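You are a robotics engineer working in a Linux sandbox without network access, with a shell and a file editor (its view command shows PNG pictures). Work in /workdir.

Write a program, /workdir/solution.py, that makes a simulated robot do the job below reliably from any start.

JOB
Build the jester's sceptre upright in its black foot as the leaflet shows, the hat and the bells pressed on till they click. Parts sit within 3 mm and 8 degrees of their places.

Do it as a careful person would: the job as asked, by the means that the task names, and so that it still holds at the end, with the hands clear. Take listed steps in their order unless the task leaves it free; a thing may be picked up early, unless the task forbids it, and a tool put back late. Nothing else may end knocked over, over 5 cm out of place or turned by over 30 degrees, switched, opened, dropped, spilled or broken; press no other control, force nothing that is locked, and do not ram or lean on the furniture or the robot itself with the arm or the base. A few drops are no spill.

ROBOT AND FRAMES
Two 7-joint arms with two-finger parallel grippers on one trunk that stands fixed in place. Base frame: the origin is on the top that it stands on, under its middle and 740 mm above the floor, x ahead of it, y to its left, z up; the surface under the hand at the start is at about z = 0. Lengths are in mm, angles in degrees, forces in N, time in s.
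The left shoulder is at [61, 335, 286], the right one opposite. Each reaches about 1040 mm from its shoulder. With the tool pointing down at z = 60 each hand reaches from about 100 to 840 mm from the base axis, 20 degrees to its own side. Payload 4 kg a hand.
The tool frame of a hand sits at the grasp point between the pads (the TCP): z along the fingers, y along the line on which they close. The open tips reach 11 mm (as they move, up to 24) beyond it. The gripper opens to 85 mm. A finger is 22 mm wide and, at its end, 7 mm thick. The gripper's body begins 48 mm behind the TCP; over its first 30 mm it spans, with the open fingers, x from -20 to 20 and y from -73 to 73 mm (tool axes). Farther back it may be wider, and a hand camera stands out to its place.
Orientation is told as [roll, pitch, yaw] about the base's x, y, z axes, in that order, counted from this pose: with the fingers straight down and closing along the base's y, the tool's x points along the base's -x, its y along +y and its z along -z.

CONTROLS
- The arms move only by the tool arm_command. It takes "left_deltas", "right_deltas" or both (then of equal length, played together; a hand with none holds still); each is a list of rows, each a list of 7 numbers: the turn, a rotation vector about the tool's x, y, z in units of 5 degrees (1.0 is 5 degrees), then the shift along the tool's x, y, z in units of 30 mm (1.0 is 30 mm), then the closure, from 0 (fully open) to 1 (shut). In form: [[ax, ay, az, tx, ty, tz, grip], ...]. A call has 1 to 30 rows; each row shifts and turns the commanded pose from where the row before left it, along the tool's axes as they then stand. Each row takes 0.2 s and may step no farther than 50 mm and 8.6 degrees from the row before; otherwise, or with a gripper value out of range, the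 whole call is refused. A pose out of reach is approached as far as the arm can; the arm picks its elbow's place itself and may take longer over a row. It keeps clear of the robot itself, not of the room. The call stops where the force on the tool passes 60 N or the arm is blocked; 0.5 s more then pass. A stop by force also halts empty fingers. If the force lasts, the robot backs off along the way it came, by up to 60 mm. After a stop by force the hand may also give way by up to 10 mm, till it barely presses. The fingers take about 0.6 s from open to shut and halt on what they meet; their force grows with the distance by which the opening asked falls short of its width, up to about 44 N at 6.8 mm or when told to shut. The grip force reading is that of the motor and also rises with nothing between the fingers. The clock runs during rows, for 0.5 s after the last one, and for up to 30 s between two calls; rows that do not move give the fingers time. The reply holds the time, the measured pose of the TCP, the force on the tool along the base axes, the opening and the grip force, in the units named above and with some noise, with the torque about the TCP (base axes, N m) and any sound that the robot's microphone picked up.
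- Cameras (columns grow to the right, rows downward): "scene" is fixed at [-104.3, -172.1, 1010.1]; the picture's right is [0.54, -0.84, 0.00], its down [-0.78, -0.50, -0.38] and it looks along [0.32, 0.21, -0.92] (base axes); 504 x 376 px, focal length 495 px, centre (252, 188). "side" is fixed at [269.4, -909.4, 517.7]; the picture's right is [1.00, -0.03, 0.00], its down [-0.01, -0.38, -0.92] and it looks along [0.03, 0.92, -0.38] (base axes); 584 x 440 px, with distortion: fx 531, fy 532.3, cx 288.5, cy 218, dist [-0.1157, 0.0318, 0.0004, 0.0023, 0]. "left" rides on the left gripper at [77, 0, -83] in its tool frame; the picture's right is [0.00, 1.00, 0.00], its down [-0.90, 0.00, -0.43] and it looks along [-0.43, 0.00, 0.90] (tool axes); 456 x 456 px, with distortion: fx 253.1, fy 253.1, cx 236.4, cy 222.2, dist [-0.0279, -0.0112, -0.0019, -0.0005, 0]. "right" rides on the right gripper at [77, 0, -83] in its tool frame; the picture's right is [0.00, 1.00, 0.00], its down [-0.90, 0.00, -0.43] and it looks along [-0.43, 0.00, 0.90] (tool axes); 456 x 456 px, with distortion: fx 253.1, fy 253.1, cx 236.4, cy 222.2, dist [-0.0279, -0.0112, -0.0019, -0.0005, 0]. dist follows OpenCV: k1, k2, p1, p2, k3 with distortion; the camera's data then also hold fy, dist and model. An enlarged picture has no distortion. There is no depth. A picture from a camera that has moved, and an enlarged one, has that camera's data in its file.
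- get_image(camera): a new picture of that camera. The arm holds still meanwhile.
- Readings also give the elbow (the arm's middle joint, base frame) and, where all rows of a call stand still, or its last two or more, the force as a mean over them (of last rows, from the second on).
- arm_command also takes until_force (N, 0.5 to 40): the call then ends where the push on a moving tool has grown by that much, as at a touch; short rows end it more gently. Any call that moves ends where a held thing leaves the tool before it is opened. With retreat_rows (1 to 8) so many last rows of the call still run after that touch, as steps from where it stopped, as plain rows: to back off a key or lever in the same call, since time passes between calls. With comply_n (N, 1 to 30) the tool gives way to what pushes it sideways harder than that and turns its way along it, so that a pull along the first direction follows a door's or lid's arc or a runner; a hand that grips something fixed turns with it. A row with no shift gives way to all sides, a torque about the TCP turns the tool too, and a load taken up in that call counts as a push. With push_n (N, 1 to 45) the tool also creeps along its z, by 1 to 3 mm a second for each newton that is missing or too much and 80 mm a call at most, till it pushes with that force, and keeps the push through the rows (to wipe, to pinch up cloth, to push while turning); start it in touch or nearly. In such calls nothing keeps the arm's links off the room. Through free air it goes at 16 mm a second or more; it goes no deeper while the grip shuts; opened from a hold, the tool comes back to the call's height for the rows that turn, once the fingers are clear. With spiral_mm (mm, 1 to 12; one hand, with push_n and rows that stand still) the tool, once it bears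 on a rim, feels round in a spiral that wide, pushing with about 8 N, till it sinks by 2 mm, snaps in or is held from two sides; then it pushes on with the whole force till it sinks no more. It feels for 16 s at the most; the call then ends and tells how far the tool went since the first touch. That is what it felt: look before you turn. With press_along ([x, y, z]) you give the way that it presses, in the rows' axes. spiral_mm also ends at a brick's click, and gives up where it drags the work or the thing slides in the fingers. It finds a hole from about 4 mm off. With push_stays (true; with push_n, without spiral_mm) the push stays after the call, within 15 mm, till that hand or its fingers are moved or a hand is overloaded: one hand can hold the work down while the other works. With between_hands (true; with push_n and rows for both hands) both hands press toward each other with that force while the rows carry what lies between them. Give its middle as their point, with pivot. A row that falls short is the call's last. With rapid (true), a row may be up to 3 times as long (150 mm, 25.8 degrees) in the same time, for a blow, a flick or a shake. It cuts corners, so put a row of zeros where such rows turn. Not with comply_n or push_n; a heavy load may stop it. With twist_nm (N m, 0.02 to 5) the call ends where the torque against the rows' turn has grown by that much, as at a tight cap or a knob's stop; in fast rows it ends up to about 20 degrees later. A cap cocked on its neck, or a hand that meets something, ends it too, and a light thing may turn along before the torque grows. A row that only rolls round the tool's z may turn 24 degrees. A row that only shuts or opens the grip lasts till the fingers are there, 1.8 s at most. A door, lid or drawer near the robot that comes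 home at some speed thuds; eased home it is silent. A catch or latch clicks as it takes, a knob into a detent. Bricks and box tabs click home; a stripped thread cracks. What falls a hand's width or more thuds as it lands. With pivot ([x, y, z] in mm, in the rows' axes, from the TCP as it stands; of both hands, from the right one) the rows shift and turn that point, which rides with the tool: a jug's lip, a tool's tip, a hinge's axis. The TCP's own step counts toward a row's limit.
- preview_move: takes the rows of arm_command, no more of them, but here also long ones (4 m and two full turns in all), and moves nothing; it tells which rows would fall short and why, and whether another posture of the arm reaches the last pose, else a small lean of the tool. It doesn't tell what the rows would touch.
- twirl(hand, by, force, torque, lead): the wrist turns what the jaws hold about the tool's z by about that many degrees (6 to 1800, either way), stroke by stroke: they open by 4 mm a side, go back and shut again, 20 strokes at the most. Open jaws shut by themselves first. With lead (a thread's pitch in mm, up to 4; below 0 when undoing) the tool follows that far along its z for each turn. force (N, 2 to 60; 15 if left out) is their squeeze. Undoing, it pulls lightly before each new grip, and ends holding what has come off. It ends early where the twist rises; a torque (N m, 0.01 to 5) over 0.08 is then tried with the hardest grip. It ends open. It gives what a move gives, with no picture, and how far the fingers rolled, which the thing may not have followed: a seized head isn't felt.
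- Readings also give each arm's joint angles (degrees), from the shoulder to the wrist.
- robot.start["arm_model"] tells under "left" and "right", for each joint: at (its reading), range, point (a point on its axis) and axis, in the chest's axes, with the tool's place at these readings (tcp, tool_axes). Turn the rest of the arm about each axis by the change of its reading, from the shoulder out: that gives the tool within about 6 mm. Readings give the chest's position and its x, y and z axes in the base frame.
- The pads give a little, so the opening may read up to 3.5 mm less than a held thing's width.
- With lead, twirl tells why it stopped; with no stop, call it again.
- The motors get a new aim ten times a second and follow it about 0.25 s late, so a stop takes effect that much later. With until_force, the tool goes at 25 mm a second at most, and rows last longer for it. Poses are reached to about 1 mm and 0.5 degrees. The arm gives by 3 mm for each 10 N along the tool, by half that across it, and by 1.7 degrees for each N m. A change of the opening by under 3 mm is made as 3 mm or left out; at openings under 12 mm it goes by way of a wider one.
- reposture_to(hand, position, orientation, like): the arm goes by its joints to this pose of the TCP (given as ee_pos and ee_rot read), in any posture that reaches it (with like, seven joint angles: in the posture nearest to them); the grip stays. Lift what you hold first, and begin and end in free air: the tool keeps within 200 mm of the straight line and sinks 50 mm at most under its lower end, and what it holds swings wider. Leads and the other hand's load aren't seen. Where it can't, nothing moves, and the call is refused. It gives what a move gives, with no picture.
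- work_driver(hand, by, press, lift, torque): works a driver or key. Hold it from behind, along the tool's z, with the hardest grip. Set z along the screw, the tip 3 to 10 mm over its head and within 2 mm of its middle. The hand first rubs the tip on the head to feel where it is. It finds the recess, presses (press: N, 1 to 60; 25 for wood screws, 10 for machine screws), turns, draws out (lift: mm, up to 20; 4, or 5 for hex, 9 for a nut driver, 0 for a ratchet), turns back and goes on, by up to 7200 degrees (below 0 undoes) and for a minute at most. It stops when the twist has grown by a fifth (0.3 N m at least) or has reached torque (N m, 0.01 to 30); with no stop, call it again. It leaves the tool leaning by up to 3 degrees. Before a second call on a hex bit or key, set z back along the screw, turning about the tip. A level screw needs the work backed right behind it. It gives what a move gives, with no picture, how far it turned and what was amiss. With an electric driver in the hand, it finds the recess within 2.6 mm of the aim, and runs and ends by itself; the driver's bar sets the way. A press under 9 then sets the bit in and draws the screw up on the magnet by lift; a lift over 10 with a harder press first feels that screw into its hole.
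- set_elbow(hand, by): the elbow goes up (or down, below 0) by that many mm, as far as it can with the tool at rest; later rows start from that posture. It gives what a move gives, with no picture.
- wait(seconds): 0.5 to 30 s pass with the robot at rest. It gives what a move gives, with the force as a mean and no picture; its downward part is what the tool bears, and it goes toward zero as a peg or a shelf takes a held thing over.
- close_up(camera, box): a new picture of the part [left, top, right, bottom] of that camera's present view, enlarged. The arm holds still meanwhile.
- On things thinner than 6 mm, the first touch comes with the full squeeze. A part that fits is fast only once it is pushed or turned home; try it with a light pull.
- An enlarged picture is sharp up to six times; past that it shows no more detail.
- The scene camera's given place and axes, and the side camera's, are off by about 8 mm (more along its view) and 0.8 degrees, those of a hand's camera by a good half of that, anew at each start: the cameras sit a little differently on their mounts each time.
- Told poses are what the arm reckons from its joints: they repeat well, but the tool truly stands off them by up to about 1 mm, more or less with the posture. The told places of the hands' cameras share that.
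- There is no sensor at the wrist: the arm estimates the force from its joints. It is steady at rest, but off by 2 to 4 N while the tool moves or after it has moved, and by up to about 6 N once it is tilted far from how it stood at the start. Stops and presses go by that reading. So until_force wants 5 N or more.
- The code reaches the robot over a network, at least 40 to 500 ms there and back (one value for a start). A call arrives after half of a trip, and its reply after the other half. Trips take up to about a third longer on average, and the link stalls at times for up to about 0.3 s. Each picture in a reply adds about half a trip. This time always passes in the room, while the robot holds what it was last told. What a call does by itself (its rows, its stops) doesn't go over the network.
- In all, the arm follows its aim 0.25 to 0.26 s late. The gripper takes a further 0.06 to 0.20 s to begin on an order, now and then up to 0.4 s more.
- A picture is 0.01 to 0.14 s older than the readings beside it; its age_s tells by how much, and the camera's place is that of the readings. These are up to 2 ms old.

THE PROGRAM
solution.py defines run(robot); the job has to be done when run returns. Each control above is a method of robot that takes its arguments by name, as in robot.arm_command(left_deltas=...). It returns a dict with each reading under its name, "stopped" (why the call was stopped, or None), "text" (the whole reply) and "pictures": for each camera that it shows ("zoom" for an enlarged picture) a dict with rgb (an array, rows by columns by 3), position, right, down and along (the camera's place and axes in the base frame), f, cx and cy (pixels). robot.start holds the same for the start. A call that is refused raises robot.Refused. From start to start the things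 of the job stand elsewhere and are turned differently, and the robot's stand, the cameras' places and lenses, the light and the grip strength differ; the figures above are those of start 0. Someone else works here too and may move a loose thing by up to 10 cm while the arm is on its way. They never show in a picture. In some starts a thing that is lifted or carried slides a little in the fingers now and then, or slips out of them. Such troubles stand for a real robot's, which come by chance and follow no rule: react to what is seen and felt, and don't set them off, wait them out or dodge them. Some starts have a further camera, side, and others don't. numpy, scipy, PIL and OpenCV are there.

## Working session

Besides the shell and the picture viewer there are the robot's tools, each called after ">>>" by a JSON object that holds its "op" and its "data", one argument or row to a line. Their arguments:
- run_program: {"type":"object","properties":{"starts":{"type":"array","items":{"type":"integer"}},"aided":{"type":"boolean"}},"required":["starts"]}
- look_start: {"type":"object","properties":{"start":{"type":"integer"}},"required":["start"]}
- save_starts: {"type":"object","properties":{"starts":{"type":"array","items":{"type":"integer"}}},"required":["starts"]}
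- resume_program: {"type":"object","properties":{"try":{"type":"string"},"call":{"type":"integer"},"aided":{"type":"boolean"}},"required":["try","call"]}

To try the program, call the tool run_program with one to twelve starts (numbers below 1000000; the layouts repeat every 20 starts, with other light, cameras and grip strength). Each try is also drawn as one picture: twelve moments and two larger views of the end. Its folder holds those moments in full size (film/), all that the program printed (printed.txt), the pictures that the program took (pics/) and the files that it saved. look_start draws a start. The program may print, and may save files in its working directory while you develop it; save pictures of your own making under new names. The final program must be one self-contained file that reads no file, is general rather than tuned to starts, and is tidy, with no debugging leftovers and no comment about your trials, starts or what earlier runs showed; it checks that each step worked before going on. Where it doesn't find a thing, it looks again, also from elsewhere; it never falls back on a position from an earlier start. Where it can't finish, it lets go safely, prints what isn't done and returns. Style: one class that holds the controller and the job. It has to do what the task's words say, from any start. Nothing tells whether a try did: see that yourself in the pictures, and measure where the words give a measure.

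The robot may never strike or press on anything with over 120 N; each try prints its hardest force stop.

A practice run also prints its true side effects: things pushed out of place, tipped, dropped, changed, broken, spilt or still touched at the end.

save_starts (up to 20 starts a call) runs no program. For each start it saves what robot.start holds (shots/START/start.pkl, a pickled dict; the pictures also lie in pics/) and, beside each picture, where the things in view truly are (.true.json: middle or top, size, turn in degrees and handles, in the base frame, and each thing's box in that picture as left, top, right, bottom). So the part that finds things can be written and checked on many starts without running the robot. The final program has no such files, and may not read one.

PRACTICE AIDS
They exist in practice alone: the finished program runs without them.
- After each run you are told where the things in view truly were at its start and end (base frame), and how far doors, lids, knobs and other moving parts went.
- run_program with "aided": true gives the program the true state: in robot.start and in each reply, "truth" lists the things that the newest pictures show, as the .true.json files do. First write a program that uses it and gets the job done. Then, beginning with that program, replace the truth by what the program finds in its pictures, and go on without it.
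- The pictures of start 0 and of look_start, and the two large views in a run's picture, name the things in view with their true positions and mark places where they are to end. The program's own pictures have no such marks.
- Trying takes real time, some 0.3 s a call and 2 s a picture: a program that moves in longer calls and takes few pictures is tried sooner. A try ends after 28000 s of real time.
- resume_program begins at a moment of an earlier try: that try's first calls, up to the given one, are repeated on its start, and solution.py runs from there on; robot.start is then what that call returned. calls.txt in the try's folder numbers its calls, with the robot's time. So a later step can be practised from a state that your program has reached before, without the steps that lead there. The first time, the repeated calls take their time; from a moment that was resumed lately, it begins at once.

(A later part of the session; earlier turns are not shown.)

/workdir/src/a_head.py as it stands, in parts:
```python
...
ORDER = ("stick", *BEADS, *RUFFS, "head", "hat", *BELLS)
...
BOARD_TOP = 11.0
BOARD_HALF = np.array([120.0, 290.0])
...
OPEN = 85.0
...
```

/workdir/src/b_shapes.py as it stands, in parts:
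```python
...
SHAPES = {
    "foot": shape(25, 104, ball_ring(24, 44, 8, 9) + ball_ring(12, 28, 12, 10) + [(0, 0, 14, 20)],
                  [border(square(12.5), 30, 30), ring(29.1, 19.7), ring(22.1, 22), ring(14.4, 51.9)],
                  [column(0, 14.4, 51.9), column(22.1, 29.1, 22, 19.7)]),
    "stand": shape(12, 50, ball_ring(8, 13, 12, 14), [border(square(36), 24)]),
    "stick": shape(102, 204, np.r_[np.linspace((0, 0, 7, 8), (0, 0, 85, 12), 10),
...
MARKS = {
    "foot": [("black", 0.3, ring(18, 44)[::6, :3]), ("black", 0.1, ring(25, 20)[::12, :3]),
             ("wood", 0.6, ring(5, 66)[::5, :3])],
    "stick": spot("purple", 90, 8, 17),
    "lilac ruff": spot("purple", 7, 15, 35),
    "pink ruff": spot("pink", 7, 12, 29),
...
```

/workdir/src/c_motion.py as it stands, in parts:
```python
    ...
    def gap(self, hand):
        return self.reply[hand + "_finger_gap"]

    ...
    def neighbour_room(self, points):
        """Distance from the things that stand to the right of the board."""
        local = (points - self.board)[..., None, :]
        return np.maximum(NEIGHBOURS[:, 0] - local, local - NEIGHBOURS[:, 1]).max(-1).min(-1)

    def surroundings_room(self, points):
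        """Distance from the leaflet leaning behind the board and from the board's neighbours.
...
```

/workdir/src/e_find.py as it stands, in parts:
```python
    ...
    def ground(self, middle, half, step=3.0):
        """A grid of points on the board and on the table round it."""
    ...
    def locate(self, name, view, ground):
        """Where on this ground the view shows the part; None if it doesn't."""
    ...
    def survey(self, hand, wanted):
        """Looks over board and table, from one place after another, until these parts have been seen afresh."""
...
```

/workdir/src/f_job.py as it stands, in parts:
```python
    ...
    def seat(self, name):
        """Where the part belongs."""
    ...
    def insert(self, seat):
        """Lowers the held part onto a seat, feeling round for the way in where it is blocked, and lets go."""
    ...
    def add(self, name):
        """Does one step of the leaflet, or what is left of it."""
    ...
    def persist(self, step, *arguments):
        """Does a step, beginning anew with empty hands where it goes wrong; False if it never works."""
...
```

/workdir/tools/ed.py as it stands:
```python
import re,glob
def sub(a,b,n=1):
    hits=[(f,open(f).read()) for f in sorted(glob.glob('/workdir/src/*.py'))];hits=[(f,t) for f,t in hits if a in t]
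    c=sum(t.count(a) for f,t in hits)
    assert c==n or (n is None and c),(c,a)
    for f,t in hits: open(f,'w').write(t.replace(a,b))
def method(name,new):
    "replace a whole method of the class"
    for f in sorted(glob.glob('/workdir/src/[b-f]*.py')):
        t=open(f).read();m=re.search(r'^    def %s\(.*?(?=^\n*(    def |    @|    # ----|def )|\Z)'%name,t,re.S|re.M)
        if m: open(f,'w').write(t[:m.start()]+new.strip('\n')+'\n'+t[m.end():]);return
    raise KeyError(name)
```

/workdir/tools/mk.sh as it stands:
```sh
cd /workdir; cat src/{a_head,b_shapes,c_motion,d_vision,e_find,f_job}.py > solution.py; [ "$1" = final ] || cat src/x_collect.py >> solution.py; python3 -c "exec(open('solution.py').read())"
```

>>> {"op": "resume_program", "data": {
  "try": "041_start163",
  "call": 332,
  "aided": true
}}

```text
start 163: the program ran to its end; ended at 878 s after 319 calls; force stops 0; side effects: none; picture: runs/052_start163/film.png
truly, at the start (base frame, mm): striped stick middle [418.0, -185.0, 117.0], turned -90.0 degrees; green bead middle [340.0, 113.0, 19.0], turned 179.0 degrees; yellow bead middle [262.0, 138.0, 19.0], turned -103.0 degrees; red bead middle [341.0, 167.0, 19.0], turned -90.0 degrees; large lilac ruff middle [408.0, 140.0, 23.0], turned -90.0 degrees; small pink ruff middle [398.0, 230.0, 23.0], turned -90.0 degrees; jester head middle [402.0, -9.0, 30.0], turned -30.0 degrees; jester hat middle [258.0, -170.0, 23.0], turned 172.0 degrees; gold bell middle [377.0, -74.0, 19.0], turned 124.0 degrees; gold bell middle [417.0, -140.0, 19.0], turned -165.0 degrees; gold bell middle [340.0, -180.0, 19.0], turned 97.0 degrees; sceptre leaflet middle [606.0, -14.0, 133.0], turned -86.0 degrees; sceptre work board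 middle [343.0, 30.0, 18.0], turned -90.0 degrees; iron foot middle [298.0, 30.0, 26.0], turned -90.0 degrees; teal painting t-shirt middle [570.0, -464.0, 36.0], its own corners (two of the hem, then the upper outer ends) [[649.0, -460.0, 5.0], [577.0, -468.0, 5.0], [521.0, -366.0, 5.0], [625.0, -541.0, 5.0]], the middle of its top edge [486.0, -441.0, 9.0], 20% lying open; shirt basket middle [573.0, -455.0, 45.0], turned 90.0 degrees
truly, at the end (base frame, mm): striped stick middle [298.0, 30.0, 123.0], turned -90.0 degrees; green bead middle [298.0, 30.0, 119.0], turned -174.0 degrees; yellow bead middle [298.0, 30.0, 134.0], turned -109.0 degrees; red bead middle [298.0, 30.0, 150.0], turned -84.0 degrees; large lilac ruff middle [298.0, 30.0, 162.0], turned -89.0 degrees; small pink ruff middle [298.0, 30.0, 169.0], turned -90.0 degrees; jester head middle [298.0, 30.0, 191.0], turned -91.0 degrees; jester hat middle [680.0, 554.0, 12.0], turned -172.0 degrees; gold bell middle [377.0, -74.0, 19.0], turned 124.0 degrees; gold bell middle [417.0, -140.0, 19.0], turned -165.0 degrees; gold bell middle [340.0, -180.0, 19.0], turned 97.0 degrees; red tape gun middle [187.0, -736.0, 29.0], turned 10.0 degrees; folded teal t-shirt middle [313.0, -505.0, 31.0], turned -89.0 degrees; folded teal t-shirt middle [323.0, -501.0, 10.0], turned -91.0 degrees; brown carton left top flap middle [278.0, -910.0, 8.0], turned to 0.0 degrees (shut 90.0, open 0.0)
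truly, parts that move: brown carton left top flap turns from 90 (shut) to 0 (open) degrees: 0 at the start, 0 to 0 on the way, 0 at the end
3 [   5.7   19.4   84.5   90.6  160.4  -87.6 -125.7] (272.0,633.3,355.8 y-154.9 t0.3)
7 [   0.    18.6   76.6   90.1  147.3  -74.  -113.2] (361.5,689.8,363.3 y-166.8 t18.5)
7 [ -4.9  17.8  70.1  90.1 133.6 -60.2 -99.7] (435.2,744.2,400.5 y-174.9 t36.5)
7 [ -8.8  17.5  64.8  90.  119.8 -46.8 -86.5] (480.0,798.2,456.1 y-178.1 t52.8)
7 [-12.1  17.2  60.5  90.3 104.8 -33.8 -72.9] (488.7,851.5,513.4 y-175.9 t66.5)
7 [-13.9  17.5  58.5  90.5  89.9 -21.8 -59.9] (463.7,900.9,555.6 y-168.6 t75.7)
7 [-13.6  18.7  60.3  90.5  79.9 -12.  -52.7] (415.8,940.1,570.2 y-158.1 t79.3)
7 [-27.1  15.6  40.7  90.3  84.5   5.3 -54.5] (360.5,965.1,561.7 y-147.2 t78.5)
8 [-32.2  14.6  33.4  90.   67.1  19.  -37.3] (300.9,968.3,538.2 y-137.1 t73.7)
8 [-36.4  13.5  27.1  90.1  51.1  32.7 -21.4] (254.5,941.5,484.2 y-131.7 t62.5)
8 [-40.   12.5  21.6  90.3  35.1  46.2  -5.6] (233.9,883.1,418.7 y-132.2 t46.7)
8 [-43.   11.3  16.8  90.3  19.   59.8  10.3] (242.1,796.6,364.2 y-138.2 t28.2)
8 [-45.   10.2  12.8  90.5   4.3  73.6  25.5] (268.1,691.1,336.7 y-149.0 t8.8)
[-45.   10.2  12.8  90.5   4.3  73.6  25.5]
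the left hand was stopped (stopped in row 12 (left hand): the held thing left the tool; the commanded pose is now the measured one)
Trouble: not found: hat
Trouble: not found: hat
Trouble: not found: hat
Trouble: not found: hat
Trouble: not found: hat
Trouble: not found: hat
False True
```

```bash
cd /workdir && export OMP_NUM_THREADS=1 OPENBLAS_NUM_THREADS=1 && python3 - <<'E'
import sys;sys.path.insert(0,'tools')
from ed import sub,method
sub('''        x, _, z = np.moveaxis(points - self.board, -1, 0)
        behind = np.minimum((BOARD_HALF[0] + 20 + 0.67 * z - x) * 0.83, BOARD_HALF[0] + 235 - x)
        return np.minimum(behind, self.neighbour_room(points))
''','''        x, y, z = np.moveaxis(points - self.board, -1, 0)
        leaflet = np.maximum((BOARD_HALF[0] + 20 + 0.67 * z - x) * 0.83, y - BOARD_HALF[1])
        return np.min([leaflet, BOARD_HALF[0] + 235 - x, self.neighbour_room(points)], 0)
''')
sub('''Distance from the leaflet leaning behind the board and from the board's neighbours.''','''Distance from the leaflet leaning behind the board, from the wall and from the board's neighbours.''')
sub('''(points[:, 0] < self.board[0] + BOARD_HALF[0] + 45) &''','''(self.surroundings_room(points) > -21) &''')
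sub('''((-100, 0, 0), (160, 430)) if name in self.upset else (0, (150, 60))
                pose = self.locate(name, view, self.ground(self.board + aside, BOARD_HALF + margin))''','''(260, 430) if name in self.upset else (150, 60)
                pose = self.locate(name, view, self.ground(self.board, BOARD_HALF + margin))''')
sub('''aside, margin = (260''','''margin = (260''')
sub('''(-200, -600), (-20, -680)):''','''(230, 450),
                     (-200, -600), (-20, -680)):''')
sub('''(80, 500),
                     (230, 450),''','''(80, 500), (230, 450),''')
E
grep -n -A3 "for x, y in ((0, -140)" src/e_find.py; grep -v "^    fit" runs/052_start163/log.txt | head -10 | cut -c1-140; python3 tmp/w.py 2 1 052_163:15,16
```

```text
120:        for x, y in ((0, -140), (0, 140), (60, 0), (-90, -200), (-90, 200), (-120, 0), (60, -220), (60, 220),
121-                     (0, 380), (-230, 120), (-230, -120), (-60, -350), (-130, 500), (80, 500), (230, 450),
122-                     (-200, -600), (-20, -680)):
123-            point = self.board + (x, y, BOARD_TOP)
  park #3 left
  measure_sceptre #18 left hat 
   ! 20 arm_command heard: thud, thud
   ! 20 arm_command stopped in row 12 (left hand): the held thing left the tool; the commanded pose is now the measured one
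  put_back #20
 add #22 hat
  survey #22 left ['hat']
FAIL add #71 not found: hat
  put_back #71
 add #71 hat
```

View /workdir/runs/052_start163/film.png

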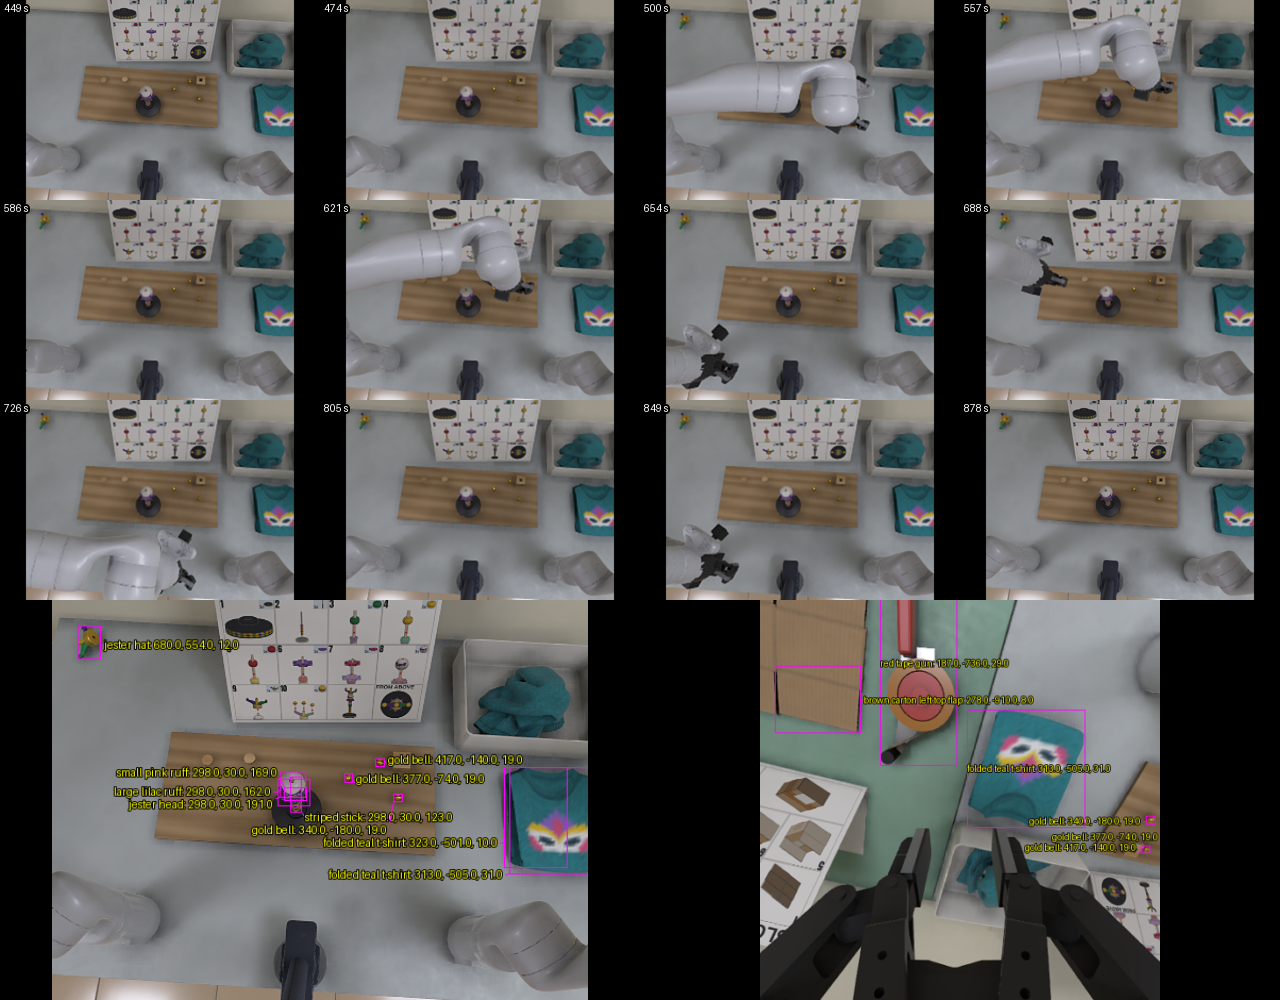

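```bash
cd /workdir && export OMP_NUM_THREADS=1 OPENBLAS_NUM_THREADS=1 && python3 - <<'E'
import sys;sys.path.insert(0,'tools')
from ed import sub,method
sub('''            point = self.board + (x, y, BOARD_TOP)
            try:''','''            point = self.board + (x, y, BOARD_TOP)
            if abs(y) > 400:
                hand = "left" if y > 0 else "right"
            try:''')
E
sed -n 350,356p runs/052_start163/calls.txt | paste - - - -
cat > tmp/code9.txt <<'E'
s.held=None;s.closure['left']=float(np.clip(1-s.gap('left')/OPEN,0,1));s.built=list(ORDER[:7]);s.finished=list(s.built);del s.places['hat'];s.upset.add('hat')
try: s.add('hat');print('hat on')
except RuntimeError as e: print(e)
print(s.persist(s.draw_back))
E
python3 tools/resume.py 044_163 81 < tmp/code9.txt
```

```text
350 478.7 s close_up	351 481.7 s preview_move	352 484.5 s arm_command	353 486.0 s wait
354 487.4 s arm_command	355 487.6 s preview_move	356 491.1 s arm_command	
```

>>> {"op": "resume_program", "data": {
  "try": "052_start163",
  "call": 354,
  "aided": true
}}

```text
start 163: the program ran to its end; ended at 640 s after 94 calls; force stops 0; side effects: none; picture: runs/053_start163/film.png
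truly, at the start (base frame, mm): striped stick middle [418.0, -185.0, 117.0], turned -90.0 degrees; green bead middle [340.0, 113.0, 19.0], turned 179.0 degrees; yellow bead middle [262.0, 138.0, 19.0], turned -103.0 degrees; red bead middle [341.0, 167.0, 19.0], turned -90.0 degrees; large lilac ruff middle [408.0, 140.0, 23.0], turned -90.0 degrees; small pink ruff middle [398.0, 230.0, 23.0], turned -90.0 degrees; jester head middle [402.0, -9.0, 30.0], turned -30.0 degrees; jester hat middle [258.0, -170.0, 23.0], turned 172.0 degrees; gold bell middle [377.0, -74.0, 19.0], turned 124.0 degrees; gold bell middle [417.0, -140.0, 19.0], turned -165.0 degrees; gold bell middle [340.0, -180.0, 19.0], turned 97.0 degrees; sceptre leaflet middle [606.0, -14.0, 133.0], turned -86.0 degrees; sceptre work board middle [343.0, 30.0, 18.0], turned -90.0 degrees; iron foot middle [298.0, 30.0, 26.0], turned -90.0 degrees; teal painting t-shirt middle [570.0, -464.0, 36.0], its own corners (two of the hem, then the upper outer ends) [[649.0, -460.0, 5.0], [577.0, -468.0, 5.0], [521.0, -366.0, 5.0], [625.0, -541.0, 5.0]], the middle of its top edge [486.0, -441.0, 9.0], 20% lying open; shirt basket middle [573.0, -455.0, 45.0], turned 90.0 degrees
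truly, at the end (base frame, mm): striped stick middle [298.0, 30.0, 123.0], turned -90.0 degrees; green bead middle [298.0, 30.0, 119.0], turned -174.0 degrees; yellow bead middle [298.0, 30.0, 134.0], turned -109.0 degrees; red bead middle [298.0, 30.0, 150.0], turned -84.0 degrees; large lilac ruff middle [298.0, 30.0, 162.0], turned -89.0 degrees; small pink ruff middle [298.0, 30.0, 169.0], turned -90.0 degrees; jester head middle [298.0, 30.0, 191.0], turned -91.0 degrees; jester hat middle [298.0, 30.0, 237.0], turned -90.0 degrees; gold bell middle [377.0, -74.0, 19.0], turned 124.0 degrees; gold bell middle [417.0, -140.0, 19.0], turned -165.0 degrees; gold bell middle [340.0, -180.0, 19.0], turned 97.0 degrees; red tape gun middle [187.0, -736.0, 29.0], turned 10.0 degrees; folded teal t-shirt middle [313.0, -505.0, 31.0], turned -89.0 degrees; folded teal t-shirt middle [323.0, -501.0, 10.0], turned -91.0 degrees; brown carton left top flap middle [278.0, -910.0, 8.0], turned to 0.0 degrees (shut 90.0, open 0.0)
truly, parts that move: brown carton left top flap turns from 90 (shut) to 0 (open) degrees: 0 at the start, 0 to 0 on the way, 0 at the end
hat on
True
```

```bash
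cd /workdir && grep -v "^    fit" runs/053_start163/log.txt | cut -c1-150 | head -20
cat > tmp/code9.txt <<'E'
s.held=None;s.closure['left']=float(np.clip(1-s.gap('left')/OPEN,0,1));s.built=list(ORDER[:8]);s.finished=list(s.built);s.places['hat']=s.seat('hat');s.at_work=None
SHAPES['bell 4']=SHAPES['bell 1'];MARKS['bell 4']=MARKS['bell 1'];SHAPES['green 2']=SHAPES['green bead'];MARKS['green 2']=MARKS['green bead']
SHAPES['red 2']=SHAPES['red bead'];MARKS['red 2']=MARKS['red bead'];SHAPES['head 2']=SHAPES['head'];MARKS['head 2']=MARKS['head'];s.upset|={'bell 4','green 2','red 2','head 2'}
try: s.survey('right',['bell 4','green 2','red 2','head 2']);print('found')
except RuntimeError as e: print(e)
print(len(s.data),s.persist(s.draw_back))
E
python3 tools/resume.py 044_163 81 < tmp/code9.txt; tail -1 runs/053_start163/calls.txt
```

```text
 add #3 hat
  survey #3 left ['hat']
    locate hat 1 (326.5,140.9,33.2 y-23.2 t113.5) err [-41.7  16.9   0.4] y-0 T113
  examine #10 left hat (343.1,133.8,43.4 y156.8 t136.5)
    locate hat 3 (326.6,140.4,33.2 y-22.5 t113.5) err [-41.6  16.4   0.4] y1 T113
  grip #32 hat  left 10 30 [345. -35.  43.  19.  39. 158.]
  measure_sceptre #37 left hat 
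  insert #41 (298.2,29.1,212.0 y30.0 t0.0)
  let_go #56 (298.2,29.1,212.0 y30.0 t0.0) 11.0 (297.1,28.9,213.9 y29.9 t0.1) 36.1
  inspect #58 hat
  turn_back #61 hat 30.0
  inspect #73 hat
  press #76 hat
   ! 86 arm_command heard: snap
  inspect #88 hat
  put_back #91
  park #91 left
real 216
448 639.6 s reposture_to
```

>>> {"op": "resume_program", "data": {
  "try": "053_start163",
  "call": 448,
  "aided": true
}}

```text
start 163: the program ran to its end; ended at 725 s after 66 calls; force stops 0; side effects: none; picture: runs/054_start163/film.png
truly, at the start (base frame, mm): striped stick middle [418.0, -185.0, 117.0], turned -90.0 degrees; green bead middle [340.0, 113.0, 19.0], turned 179.0 degrees; yellow bead middle [262.0, 138.0, 19.0], turned -103.0 degrees; red bead middle [341.0, 167.0, 19.0], turned -90.0 degrees; large lilac ruff middle [408.0, 140.0, 23.0], turned -90.0 degrees; small pink ruff middle [398.0, 230.0, 23.0], turned -90.0 degrees; jester head middle [402.0, -9.0, 30.0], turned -30.0 degrees; jester hat middle [258.0, -170.0, 23.0], turned 172.0 degrees; gold bell middle [377.0, -74.0, 19.0], turned 124.0 degrees; gold bell middle [417.0, -140.0, 19.0], turned -165.0 degrees; gold bell middle [340.0, -180.0, 19.0], turned 97.0 degrees; sceptre leaflet middle [606.0, -14.0, 133.0], turned -86.0 degrees; sceptre work board middle [343.0, 30.0, 18.0], turned -90.0 degrees; iron foot middle [298.0, 30.0, 26.0], turned -90.0 degrees; teal painting t-shirt middle [570.0, -464.0, 36.0], its own corners (two of the hem, then the upper outer ends) [[649.0, -460.0, 5.0], [577.0, -468.0, 5.0], [521.0, -366.0, 5.0], [625.0, -541.0, 5.0]], the middle of its top edge [486.0, -441.0, 9.0], 20% lying open; shirt basket middle [573.0, -455.0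, 45.0], turned 90.0 degrees
truly, at the end (base frame, mm): striped stick middle [298.0, 30.0, 123.0], turned -90.0 degrees; green bead middle [298.0, 30.0, 119.0], turned -174.0 degrees; yellow bead middle [298.0, 30.0, 134.0], turned -109.0 degrees; red bead middle [298.0, 30.0, 150.0], turned -84.0 degrees; large lilac ruff middle [298.0, 30.0, 162.0], turned -89.0 degrees; small pink ruff middle [298.0, 30.0, 169.0], turned -90.0 degrees; jester head middle [298.0, 30.0, 191.0], turned -91.0 degrees; jester hat middle [298.0, 30.0, 237.0], turned -92.0 degrees; gold bell middle [377.0, -74.0, 19.0], turned 124.0 degrees; gold bell middle [417.0, -140.0, 19.0], turned -165.0 degrees; gold bell middle [340.0, -180.0, 19.0], turned 97.0 degrees; red tape gun middle [187.0, -736.0, 29.0], turned 10.0 degrees; folded teal t-shirt middle [313.0, -505.0, 31.0], turned -89.0 degrees; folded teal t-shirt middle [323.0, -501.0, 10.0], turned -91.0 degrees; brown carton left top flap middle [278.0, -910.0, 8.0], turned to 0.0 degrees (shut 90.0, open 0.0)
truly, parts that move: brown carton left top flap turns from 90 (shut) to 0 (open) degrees: 0 at the start, 0 to 0 on the way, 0 at the end; brown carton left wall turns from 90 (shut) to 0 (open) degrees: 2 at the start, 2 to 2 on the way, 2 at the end
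not found: bell 4, green 2, red 2
17 True
```

```bash
cd /workdir && cat runs/054_start163/log.txt | cut -c1-150 | head -20; bash tools/mk.sh final && python3 tools/lint.py; awk 'length>120' solution.py | wc -l
```

```text
  survey #3 right ['bell 4', 'green 2', 'red 2', 'head 2']
    locate head 2 1 (482.0,-9.1,-0.0 y0.0 t0.0) 
    locate head 2 9 (81.4,-36.0,-0.0 y-0.0 t0.0) 
  park #44 right
    locate head 2 12 (57.1,357.9,0.0 y-0.0 t0.0) 
  park #56 left
  put_back #64
  park #64 right
real 76
undefined attrs set() unused {'build', '__init__'}
unused globals set()
mount undefined {'trouble'} unused set()
persist undefined {'trouble'} unused set()
0
```

```bash
cd /workdir; wc -l src/*.py solution.py; cat src/e_find.py
```

```text
   145 src/a_head.py
   222 src/b_shapes.py
   351 src/c_motion.py
   219 src/d_vision.py
   215 src/e_find.py
   459 src/f_job.py
    73 src/x_collect.py
  1611 solution.py
  3295 total

    # ---- Finding the parts by their colours ----

    def balanced(self, view):
        """The picture without its camera's cast: the tint under which its pictures show most grey and wood."""
        tint, votes = tints(view.rgb)[0].ravel(), self.cast_votes[view.camera]
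        grey, wood = (np.histogram2d(cast.real, cast.imag, len(votes), [(-0.505, 0.505)] * 2)[0]
                      for cast in (tint, tint - WOOD))
        votes += ndimage.gaussian_filter(grey, 2.5) * ndimage.gaussian_filter(wood, 2.5)
        red, blue = np.array(np.unravel_index(votes.argmax(), votes.shape)) / 100 - 0.5
        return view.rgb / np.exp([red, 0, blue])

    def colours(self, view):
        """A mask for each colour, with the board's wood as the measure of tint and brightness."""
        if view.colours is None:
            tint, blue = tints(self.balanced(view))
            wood = np.abs(tint - WOOD) < 0.14
            if wood.mean() > 0.05:
                tint += WOOD - np.median(tint[wood].real) - 1j * np.median(tint[wood].imag)
            light = blue - np.median(blue[wood] if wood.any() else blue)
            hue, strength = np.angle(tint, deg=True), np.abs(tint)
            view.colours = {name: (np.abs(wrap(hue - angle)) < tolerance) & (strength > least)
                            for name, (angle, tolerance, least) in HUES.items()}
            glints = (np.abs(wrap(hue - 279)) < 10) & (strength > 0.24)
            view.colours.update(wood=np.abs(tint - WOOD) < 0.17, white=(strength < 0.19) & (light > 0.2),
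                                black=(strength < 0.2) & (light < 0.2),
                                gold=ndimage.binary_propagation(view.colours["gold"], mask=glints))
        return view.colours

    def unclaimed(self, view, name):
        """The picture's colour masks without what other known parts cover."""
        free = np.ones(view.rgb.shape[:2], np.uint8)
        for other in self.places.keys() - {name, "stand"}:
            balls = self.balls(other, self.places[other])
            depths = np.maximum(apply(inverse(self.eye(view)), balls[:, :3])[:, 2], 50)
            for pixel, radius in zip(self.project(view, balls[:, :3]), (balls[:, 3] + 2) * view.focal[0] / depths):
                cv2.circle(free, (int(pixel[0]), int(pixel[1])), int(radius), 0, -1)
        return {colour: free * mask for colour, mask in self.colours(view).items()}

    def sample(self, view, mask, points):
        return ndimage.map_coordinates(mask, self.project(view, points).T[::-1], order=0).T

    def likeness(self, view, masks, marks, pose, shifts=np.zeros((1, 3))):
        """How well a part's colour marks agree with the picture, for each shift of its pose."""
        return sum(weight * self.sample(view, masks[colour], apply(pose, points) + shifts[:, None]).mean(1)
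                   for colour, weight, points in marks)

    def floor(self, points):
        """The height of the board or the table under these points."""
        return BOARD_TOP * np.all(np.abs(points - self.board)[..., :2] < BOARD_HALF + 4, -1)

    def ground(self, middle, half, step=3.0):
        """A grid of points on the board and on the table round it."""
        x, y = np.meshgrid(*(np.arange(at - far, at + far, step) for at, far in zip(middle, half)))
        points = np.c_[x.ravel(), y.ravel(), np.full(x.size, BOARD_TOP)]
        if self.board is None:
            return points
        points[:, 2] = self.floor(points)
        return points[(self.surroundings_room(points) > -21) & (self.neighbour_room(points) > -5)]

    def overlooks(self, view, points):
        """Which points the picture shows from steeply enough above."""
        rays = self.eye(view)[:3, 3] - points
        return self.in_sight(view, points, 10) & (length(rays[..., :2]) < 0.85 * rays[..., 2])

    def locate(self, name, view, ground):
        """Where on this ground the view shows the part; None if it doesn't."""
        best, highest, masks = None, 0.95, self.unclaimed(view, name)
        for poses in resting_poses(name, name in self.upset):
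            marks = marks_of(name, poses[0])
            spots = ground[self.overlooks(view, ground + apply(poses[0], marks[0][2].mean(0)))]
            hints = [self.likeness(view, masks, marks[:1], pose, spots) for pose in poses[::12]]
            spots = spots[np.max(hints, 0) > 0.3 * marks[0][1]]
            if len(spots) == 0:
                continue
            scores = np.array([self.likeness(view, masks, marks, pose, spots) for pose in poses])
            for _ in range(3):
                turn, index = np.unravel_index(scores.argmax(), scores.shape)
                score, near = scores[turn, index], length(spots - spots[index]) < 25
                if score < (0.75 if name == "foot" else 0.45):
                    break
                middle = spots[near & (scores[turn] > score - 0.05)].mean(0)
                pose, found = self.align_turned(
                    name, moved(poses[turn], middle), fan(18 * (name in RUFFS), 9),
                    [view], (4, 4, 0, 0, 0, 6 * (name in RUFFS or len(poses) > 1)), 5)
                if score + found > highest:
                    best, highest = pose, score + found
                scores[:, near] = 0
        return best

    def take_stock(self, view, names=MARKS):
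        """Brings the loose parts' places up to date with the view; one that fell may be far out on the table."""
        for name in (name for name in names if name != "foot" and name not in self.built):
            pose = self.places.pop(name, None)
            if pose is None or (self.overlooks(view, self.balls(name, pose)[:, :3]).all()
                                and self.likeness(view, self.unclaimed(view, name), marks_of(name, pose), pose) < 0.6):
                margin = (260, 430) if name in self.upset else (150, 60)
                pose = self.locate(name, view, self.ground(self.board, BOARD_HALF + margin))
            if pose is not None:
                self.places[name] = pose
                if name == "stick" and name not in self.upset:
                    self.places["stand"] = upright((*pose[:2, 3], BOARD_TOP))

    def find_foot(self, hand):
        """Looks over the table ahead for the foot, on whose board everything lies."""
        for x, y in product((280, 400), (-60, -220, 120)):
            point = np.array([x, y, BOARD_TOP])
            self.look_at(hand, point, 410 * UP, 170)
            foot = self.locate("foot", self.picture(hand), self.ground(point, (260, 330), 5))
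            if foot is not None:
                self.places["foot"] = foot
                self.board = apply(foot, (45, 0, -BOARD_TOP))
                return
        raise RuntimeError("the foot is nowhere to be seen")

    def survey(self, hand, wanted):
        """Looks over board and table, from one place after another, until these parts have been seen afresh."""
        for name in wanted:
            self.places.pop(name, None)
        for x, y in ((0, -140), (0, 140), (60, 0), (-90, -200), (-90, 200), (-120, 0), (60, -220), (60, 220),
                     (0, 380), (-230, 120), (-230, -120), (-60, -350), (-130, 500), (80, 500), (230, 450),
                     (-200, -600), (-20, -680)):
            point = self.board + (x, y, BOARD_TOP)
            if abs(y) > 400:
                hand = "left" if y > 0 else "right"
            try:
                self.look_at(hand, point, 390 * UP, 170)
            except RuntimeError:
                continue
            self.take_stock(self.close_up(hand, point, 200), MARKS if self.calibrated else wanted)
            if self.places.keys() >= set(wanted):
                return
        raise RuntimeError("not found: " + ", ".join(name for name in wanted if name not in self.places))

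    # ---- Measuring a loose part ----

    def find_face(self, poses, views):
        """The head's pose, among these and their turns about its hole, whose mask lies as the views show it."""
        around, up = np.meshgrid(np.arange(-180, 180, 2), np.arange(2, 34, 2))
        (_, brow), (corner, top), (cheek, _) = MASK
        mask = up < np.interp(abs(around), (0, corner), (brow, top))
        mask &= abs(around) < np.interp(up, (0, top), (cheek, corner))
        level, rise, _ = np.moveaxis(heading(up), -1, 0)[..., None]
        normals = level * heading(around + 180) + rise * UP
        scores = np.zeros((len(poses), 180))
        for (index, pose), view in product(enumerate(poses), views):
            points = apply(pose, 21.8 * normals + 19 * UP)
            facing = ((normals @ pose[:3, :3].T) * unit(self.eye(view)[:3, 3] - points)).sum(-1) > 0.1
            purple = self.sample(view, self.colours(view)["purple"], points)
            votes = (purple - 0.4) * facing * self.in_sight(view, points)
            scores[index] += [(np.roll(mask, step, 1) * votes).sum() for step in range(180)]
        index, step = np.unravel_index(scores.argmax(), scores.shape)
        return poses[index] @ upright(yaw=2 * step)

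    def find_hole(self, name, middle, views):
        """The pose of a round part about this middle that lays its rims on the edges in the views."""
        part, rise = SHAPES[name], np.linspace(0 if name in BEADS else -1, 1, 4000)[:, None]
        axes = heading(137.508 * np.arange(len(rise))) * np.sqrt(1 - rise ** 2) + rise * UP
        turns = Rotation.from_rotvec([-swing_to(axis) for axis in axes], degrees=True).as_matrix()
        rims = part.edges[part.edges[:, 5] == 0]
        points, tangents, scores = middle + (rims[:, :3] - part.middle) @ turns, rims[:, 3:] @ turns, 0
        for view in views:
            pixels = self.project(view, points)
            normals = unit(self.project(view, points + 0.1 * tangents) - pixels)[..., ::-1] * (1, -1)
            facing = unit(points - middle) @ unit(self.eye(view)[:3, 3] - middle) > 0.35
            scores += ((self.agreement(view, pixels, normals) - 0.26) * facing).sum(1)
        return frame(middle, swing_to(axes[np.argmax(scores)])) @ frame(-part.middle)

    def examine_all_round(self, hand, name, pose, view):
        """Fits a part that may lie any way round to this view and more from the sides."""
        views, middle = [view], apply(pose, SHAPES[name].middle)
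        for side in bearing(middle - self.stand(hand)) + np.array([90, 180, 270, 0]):
            with suppress(RuntimeError):
                self.look_at(hand, middle, 150 * UP + 120 * heading(side), 20)
                views.append(self.picture_of(hand, name, pose))
        if name in ROUND:
            for _ in range(2):
                pose, _ = self.align(f"ball of {name}", pose, views, (5, 5, 6, 0, 0, 0), 9)
            middle = apply(pose, SHAPES[name].middle)
            pose = self.find_hole(name, middle, views)
            if name == "head":
                pose = self.find_face([pose, turned(pose, 180 * pose[:3, 0], middle)], views)
            pose, _ = self.align(name, pose, views, (1, 1, 1, 3, 3, 3), 0)
        else:
            for leans in (20, 10):
                starts = [pose] + [turned(pose, lean, middle) for lean in leans * heading(np.arange(0, 360, 60))]
                pose, _ = self.align_from(name, starts, views, (5, 5, 6, 9, 9, 6), 9)
        return self.align(name, pose, [view], (1.5, 1.5, 0.3, 0, 0, 0), 2)

    def examine(self, hand, name, like=None):
        """Measures a loose part from above; False if it is no longer there."""
        pose, part = self.places[name], SHAPES[name]
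        tall = name == "stick" and not is_fallen_stick(name, pose)
        away, span = (135, 30) if tall else (230, 55) if name in ("stick", "hat") else (185, 30)
        self.look_at(hand, apply(pose, STICK_LENGTH * UP if tall else part.middle), away * UP, span, like)
        self.take_stock(self.picture(hand))
        if name not in self.places or length(apply(self.places[name], part.middle) - apply(pose, part.middle)) > 25:
            return False
        pose = self.places[name]
        view = self.picture_of(hand, name, pose)
        if name == "hat":
            pose = self.locate(name, view, self.ground(pose[:3, 3], (25, 25), 2))
            if pose is None:
                return False
        rise, lean = (5, 1) if name in RUFFS else (0.7, 0) if name in ROUND else (0.7, 2)
        play = (4, 4, rise, lean, lean, 6 * (name in ("hat", *RUFFS)))
        turns = fan(21 if name in RUFFS else 6 if name == "hat" and tilt_of(pose) < 45 else 0)
        pose, score = self.align_turned(name, pose, turns, [view], play, 6)
        if name == "head":
            pose, score = self.align(name, self.find_face([pose], [view]), [view], (1, 1, 0.5, 1, 1, 3), 1)
        if not tall and (name in self.upset or score < 0.6):
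            pose, score = self.examine_all_round(hand, name, pose, view)
        if score > 0.35:
            self.places[name] = pose
        return score > 0.35
```

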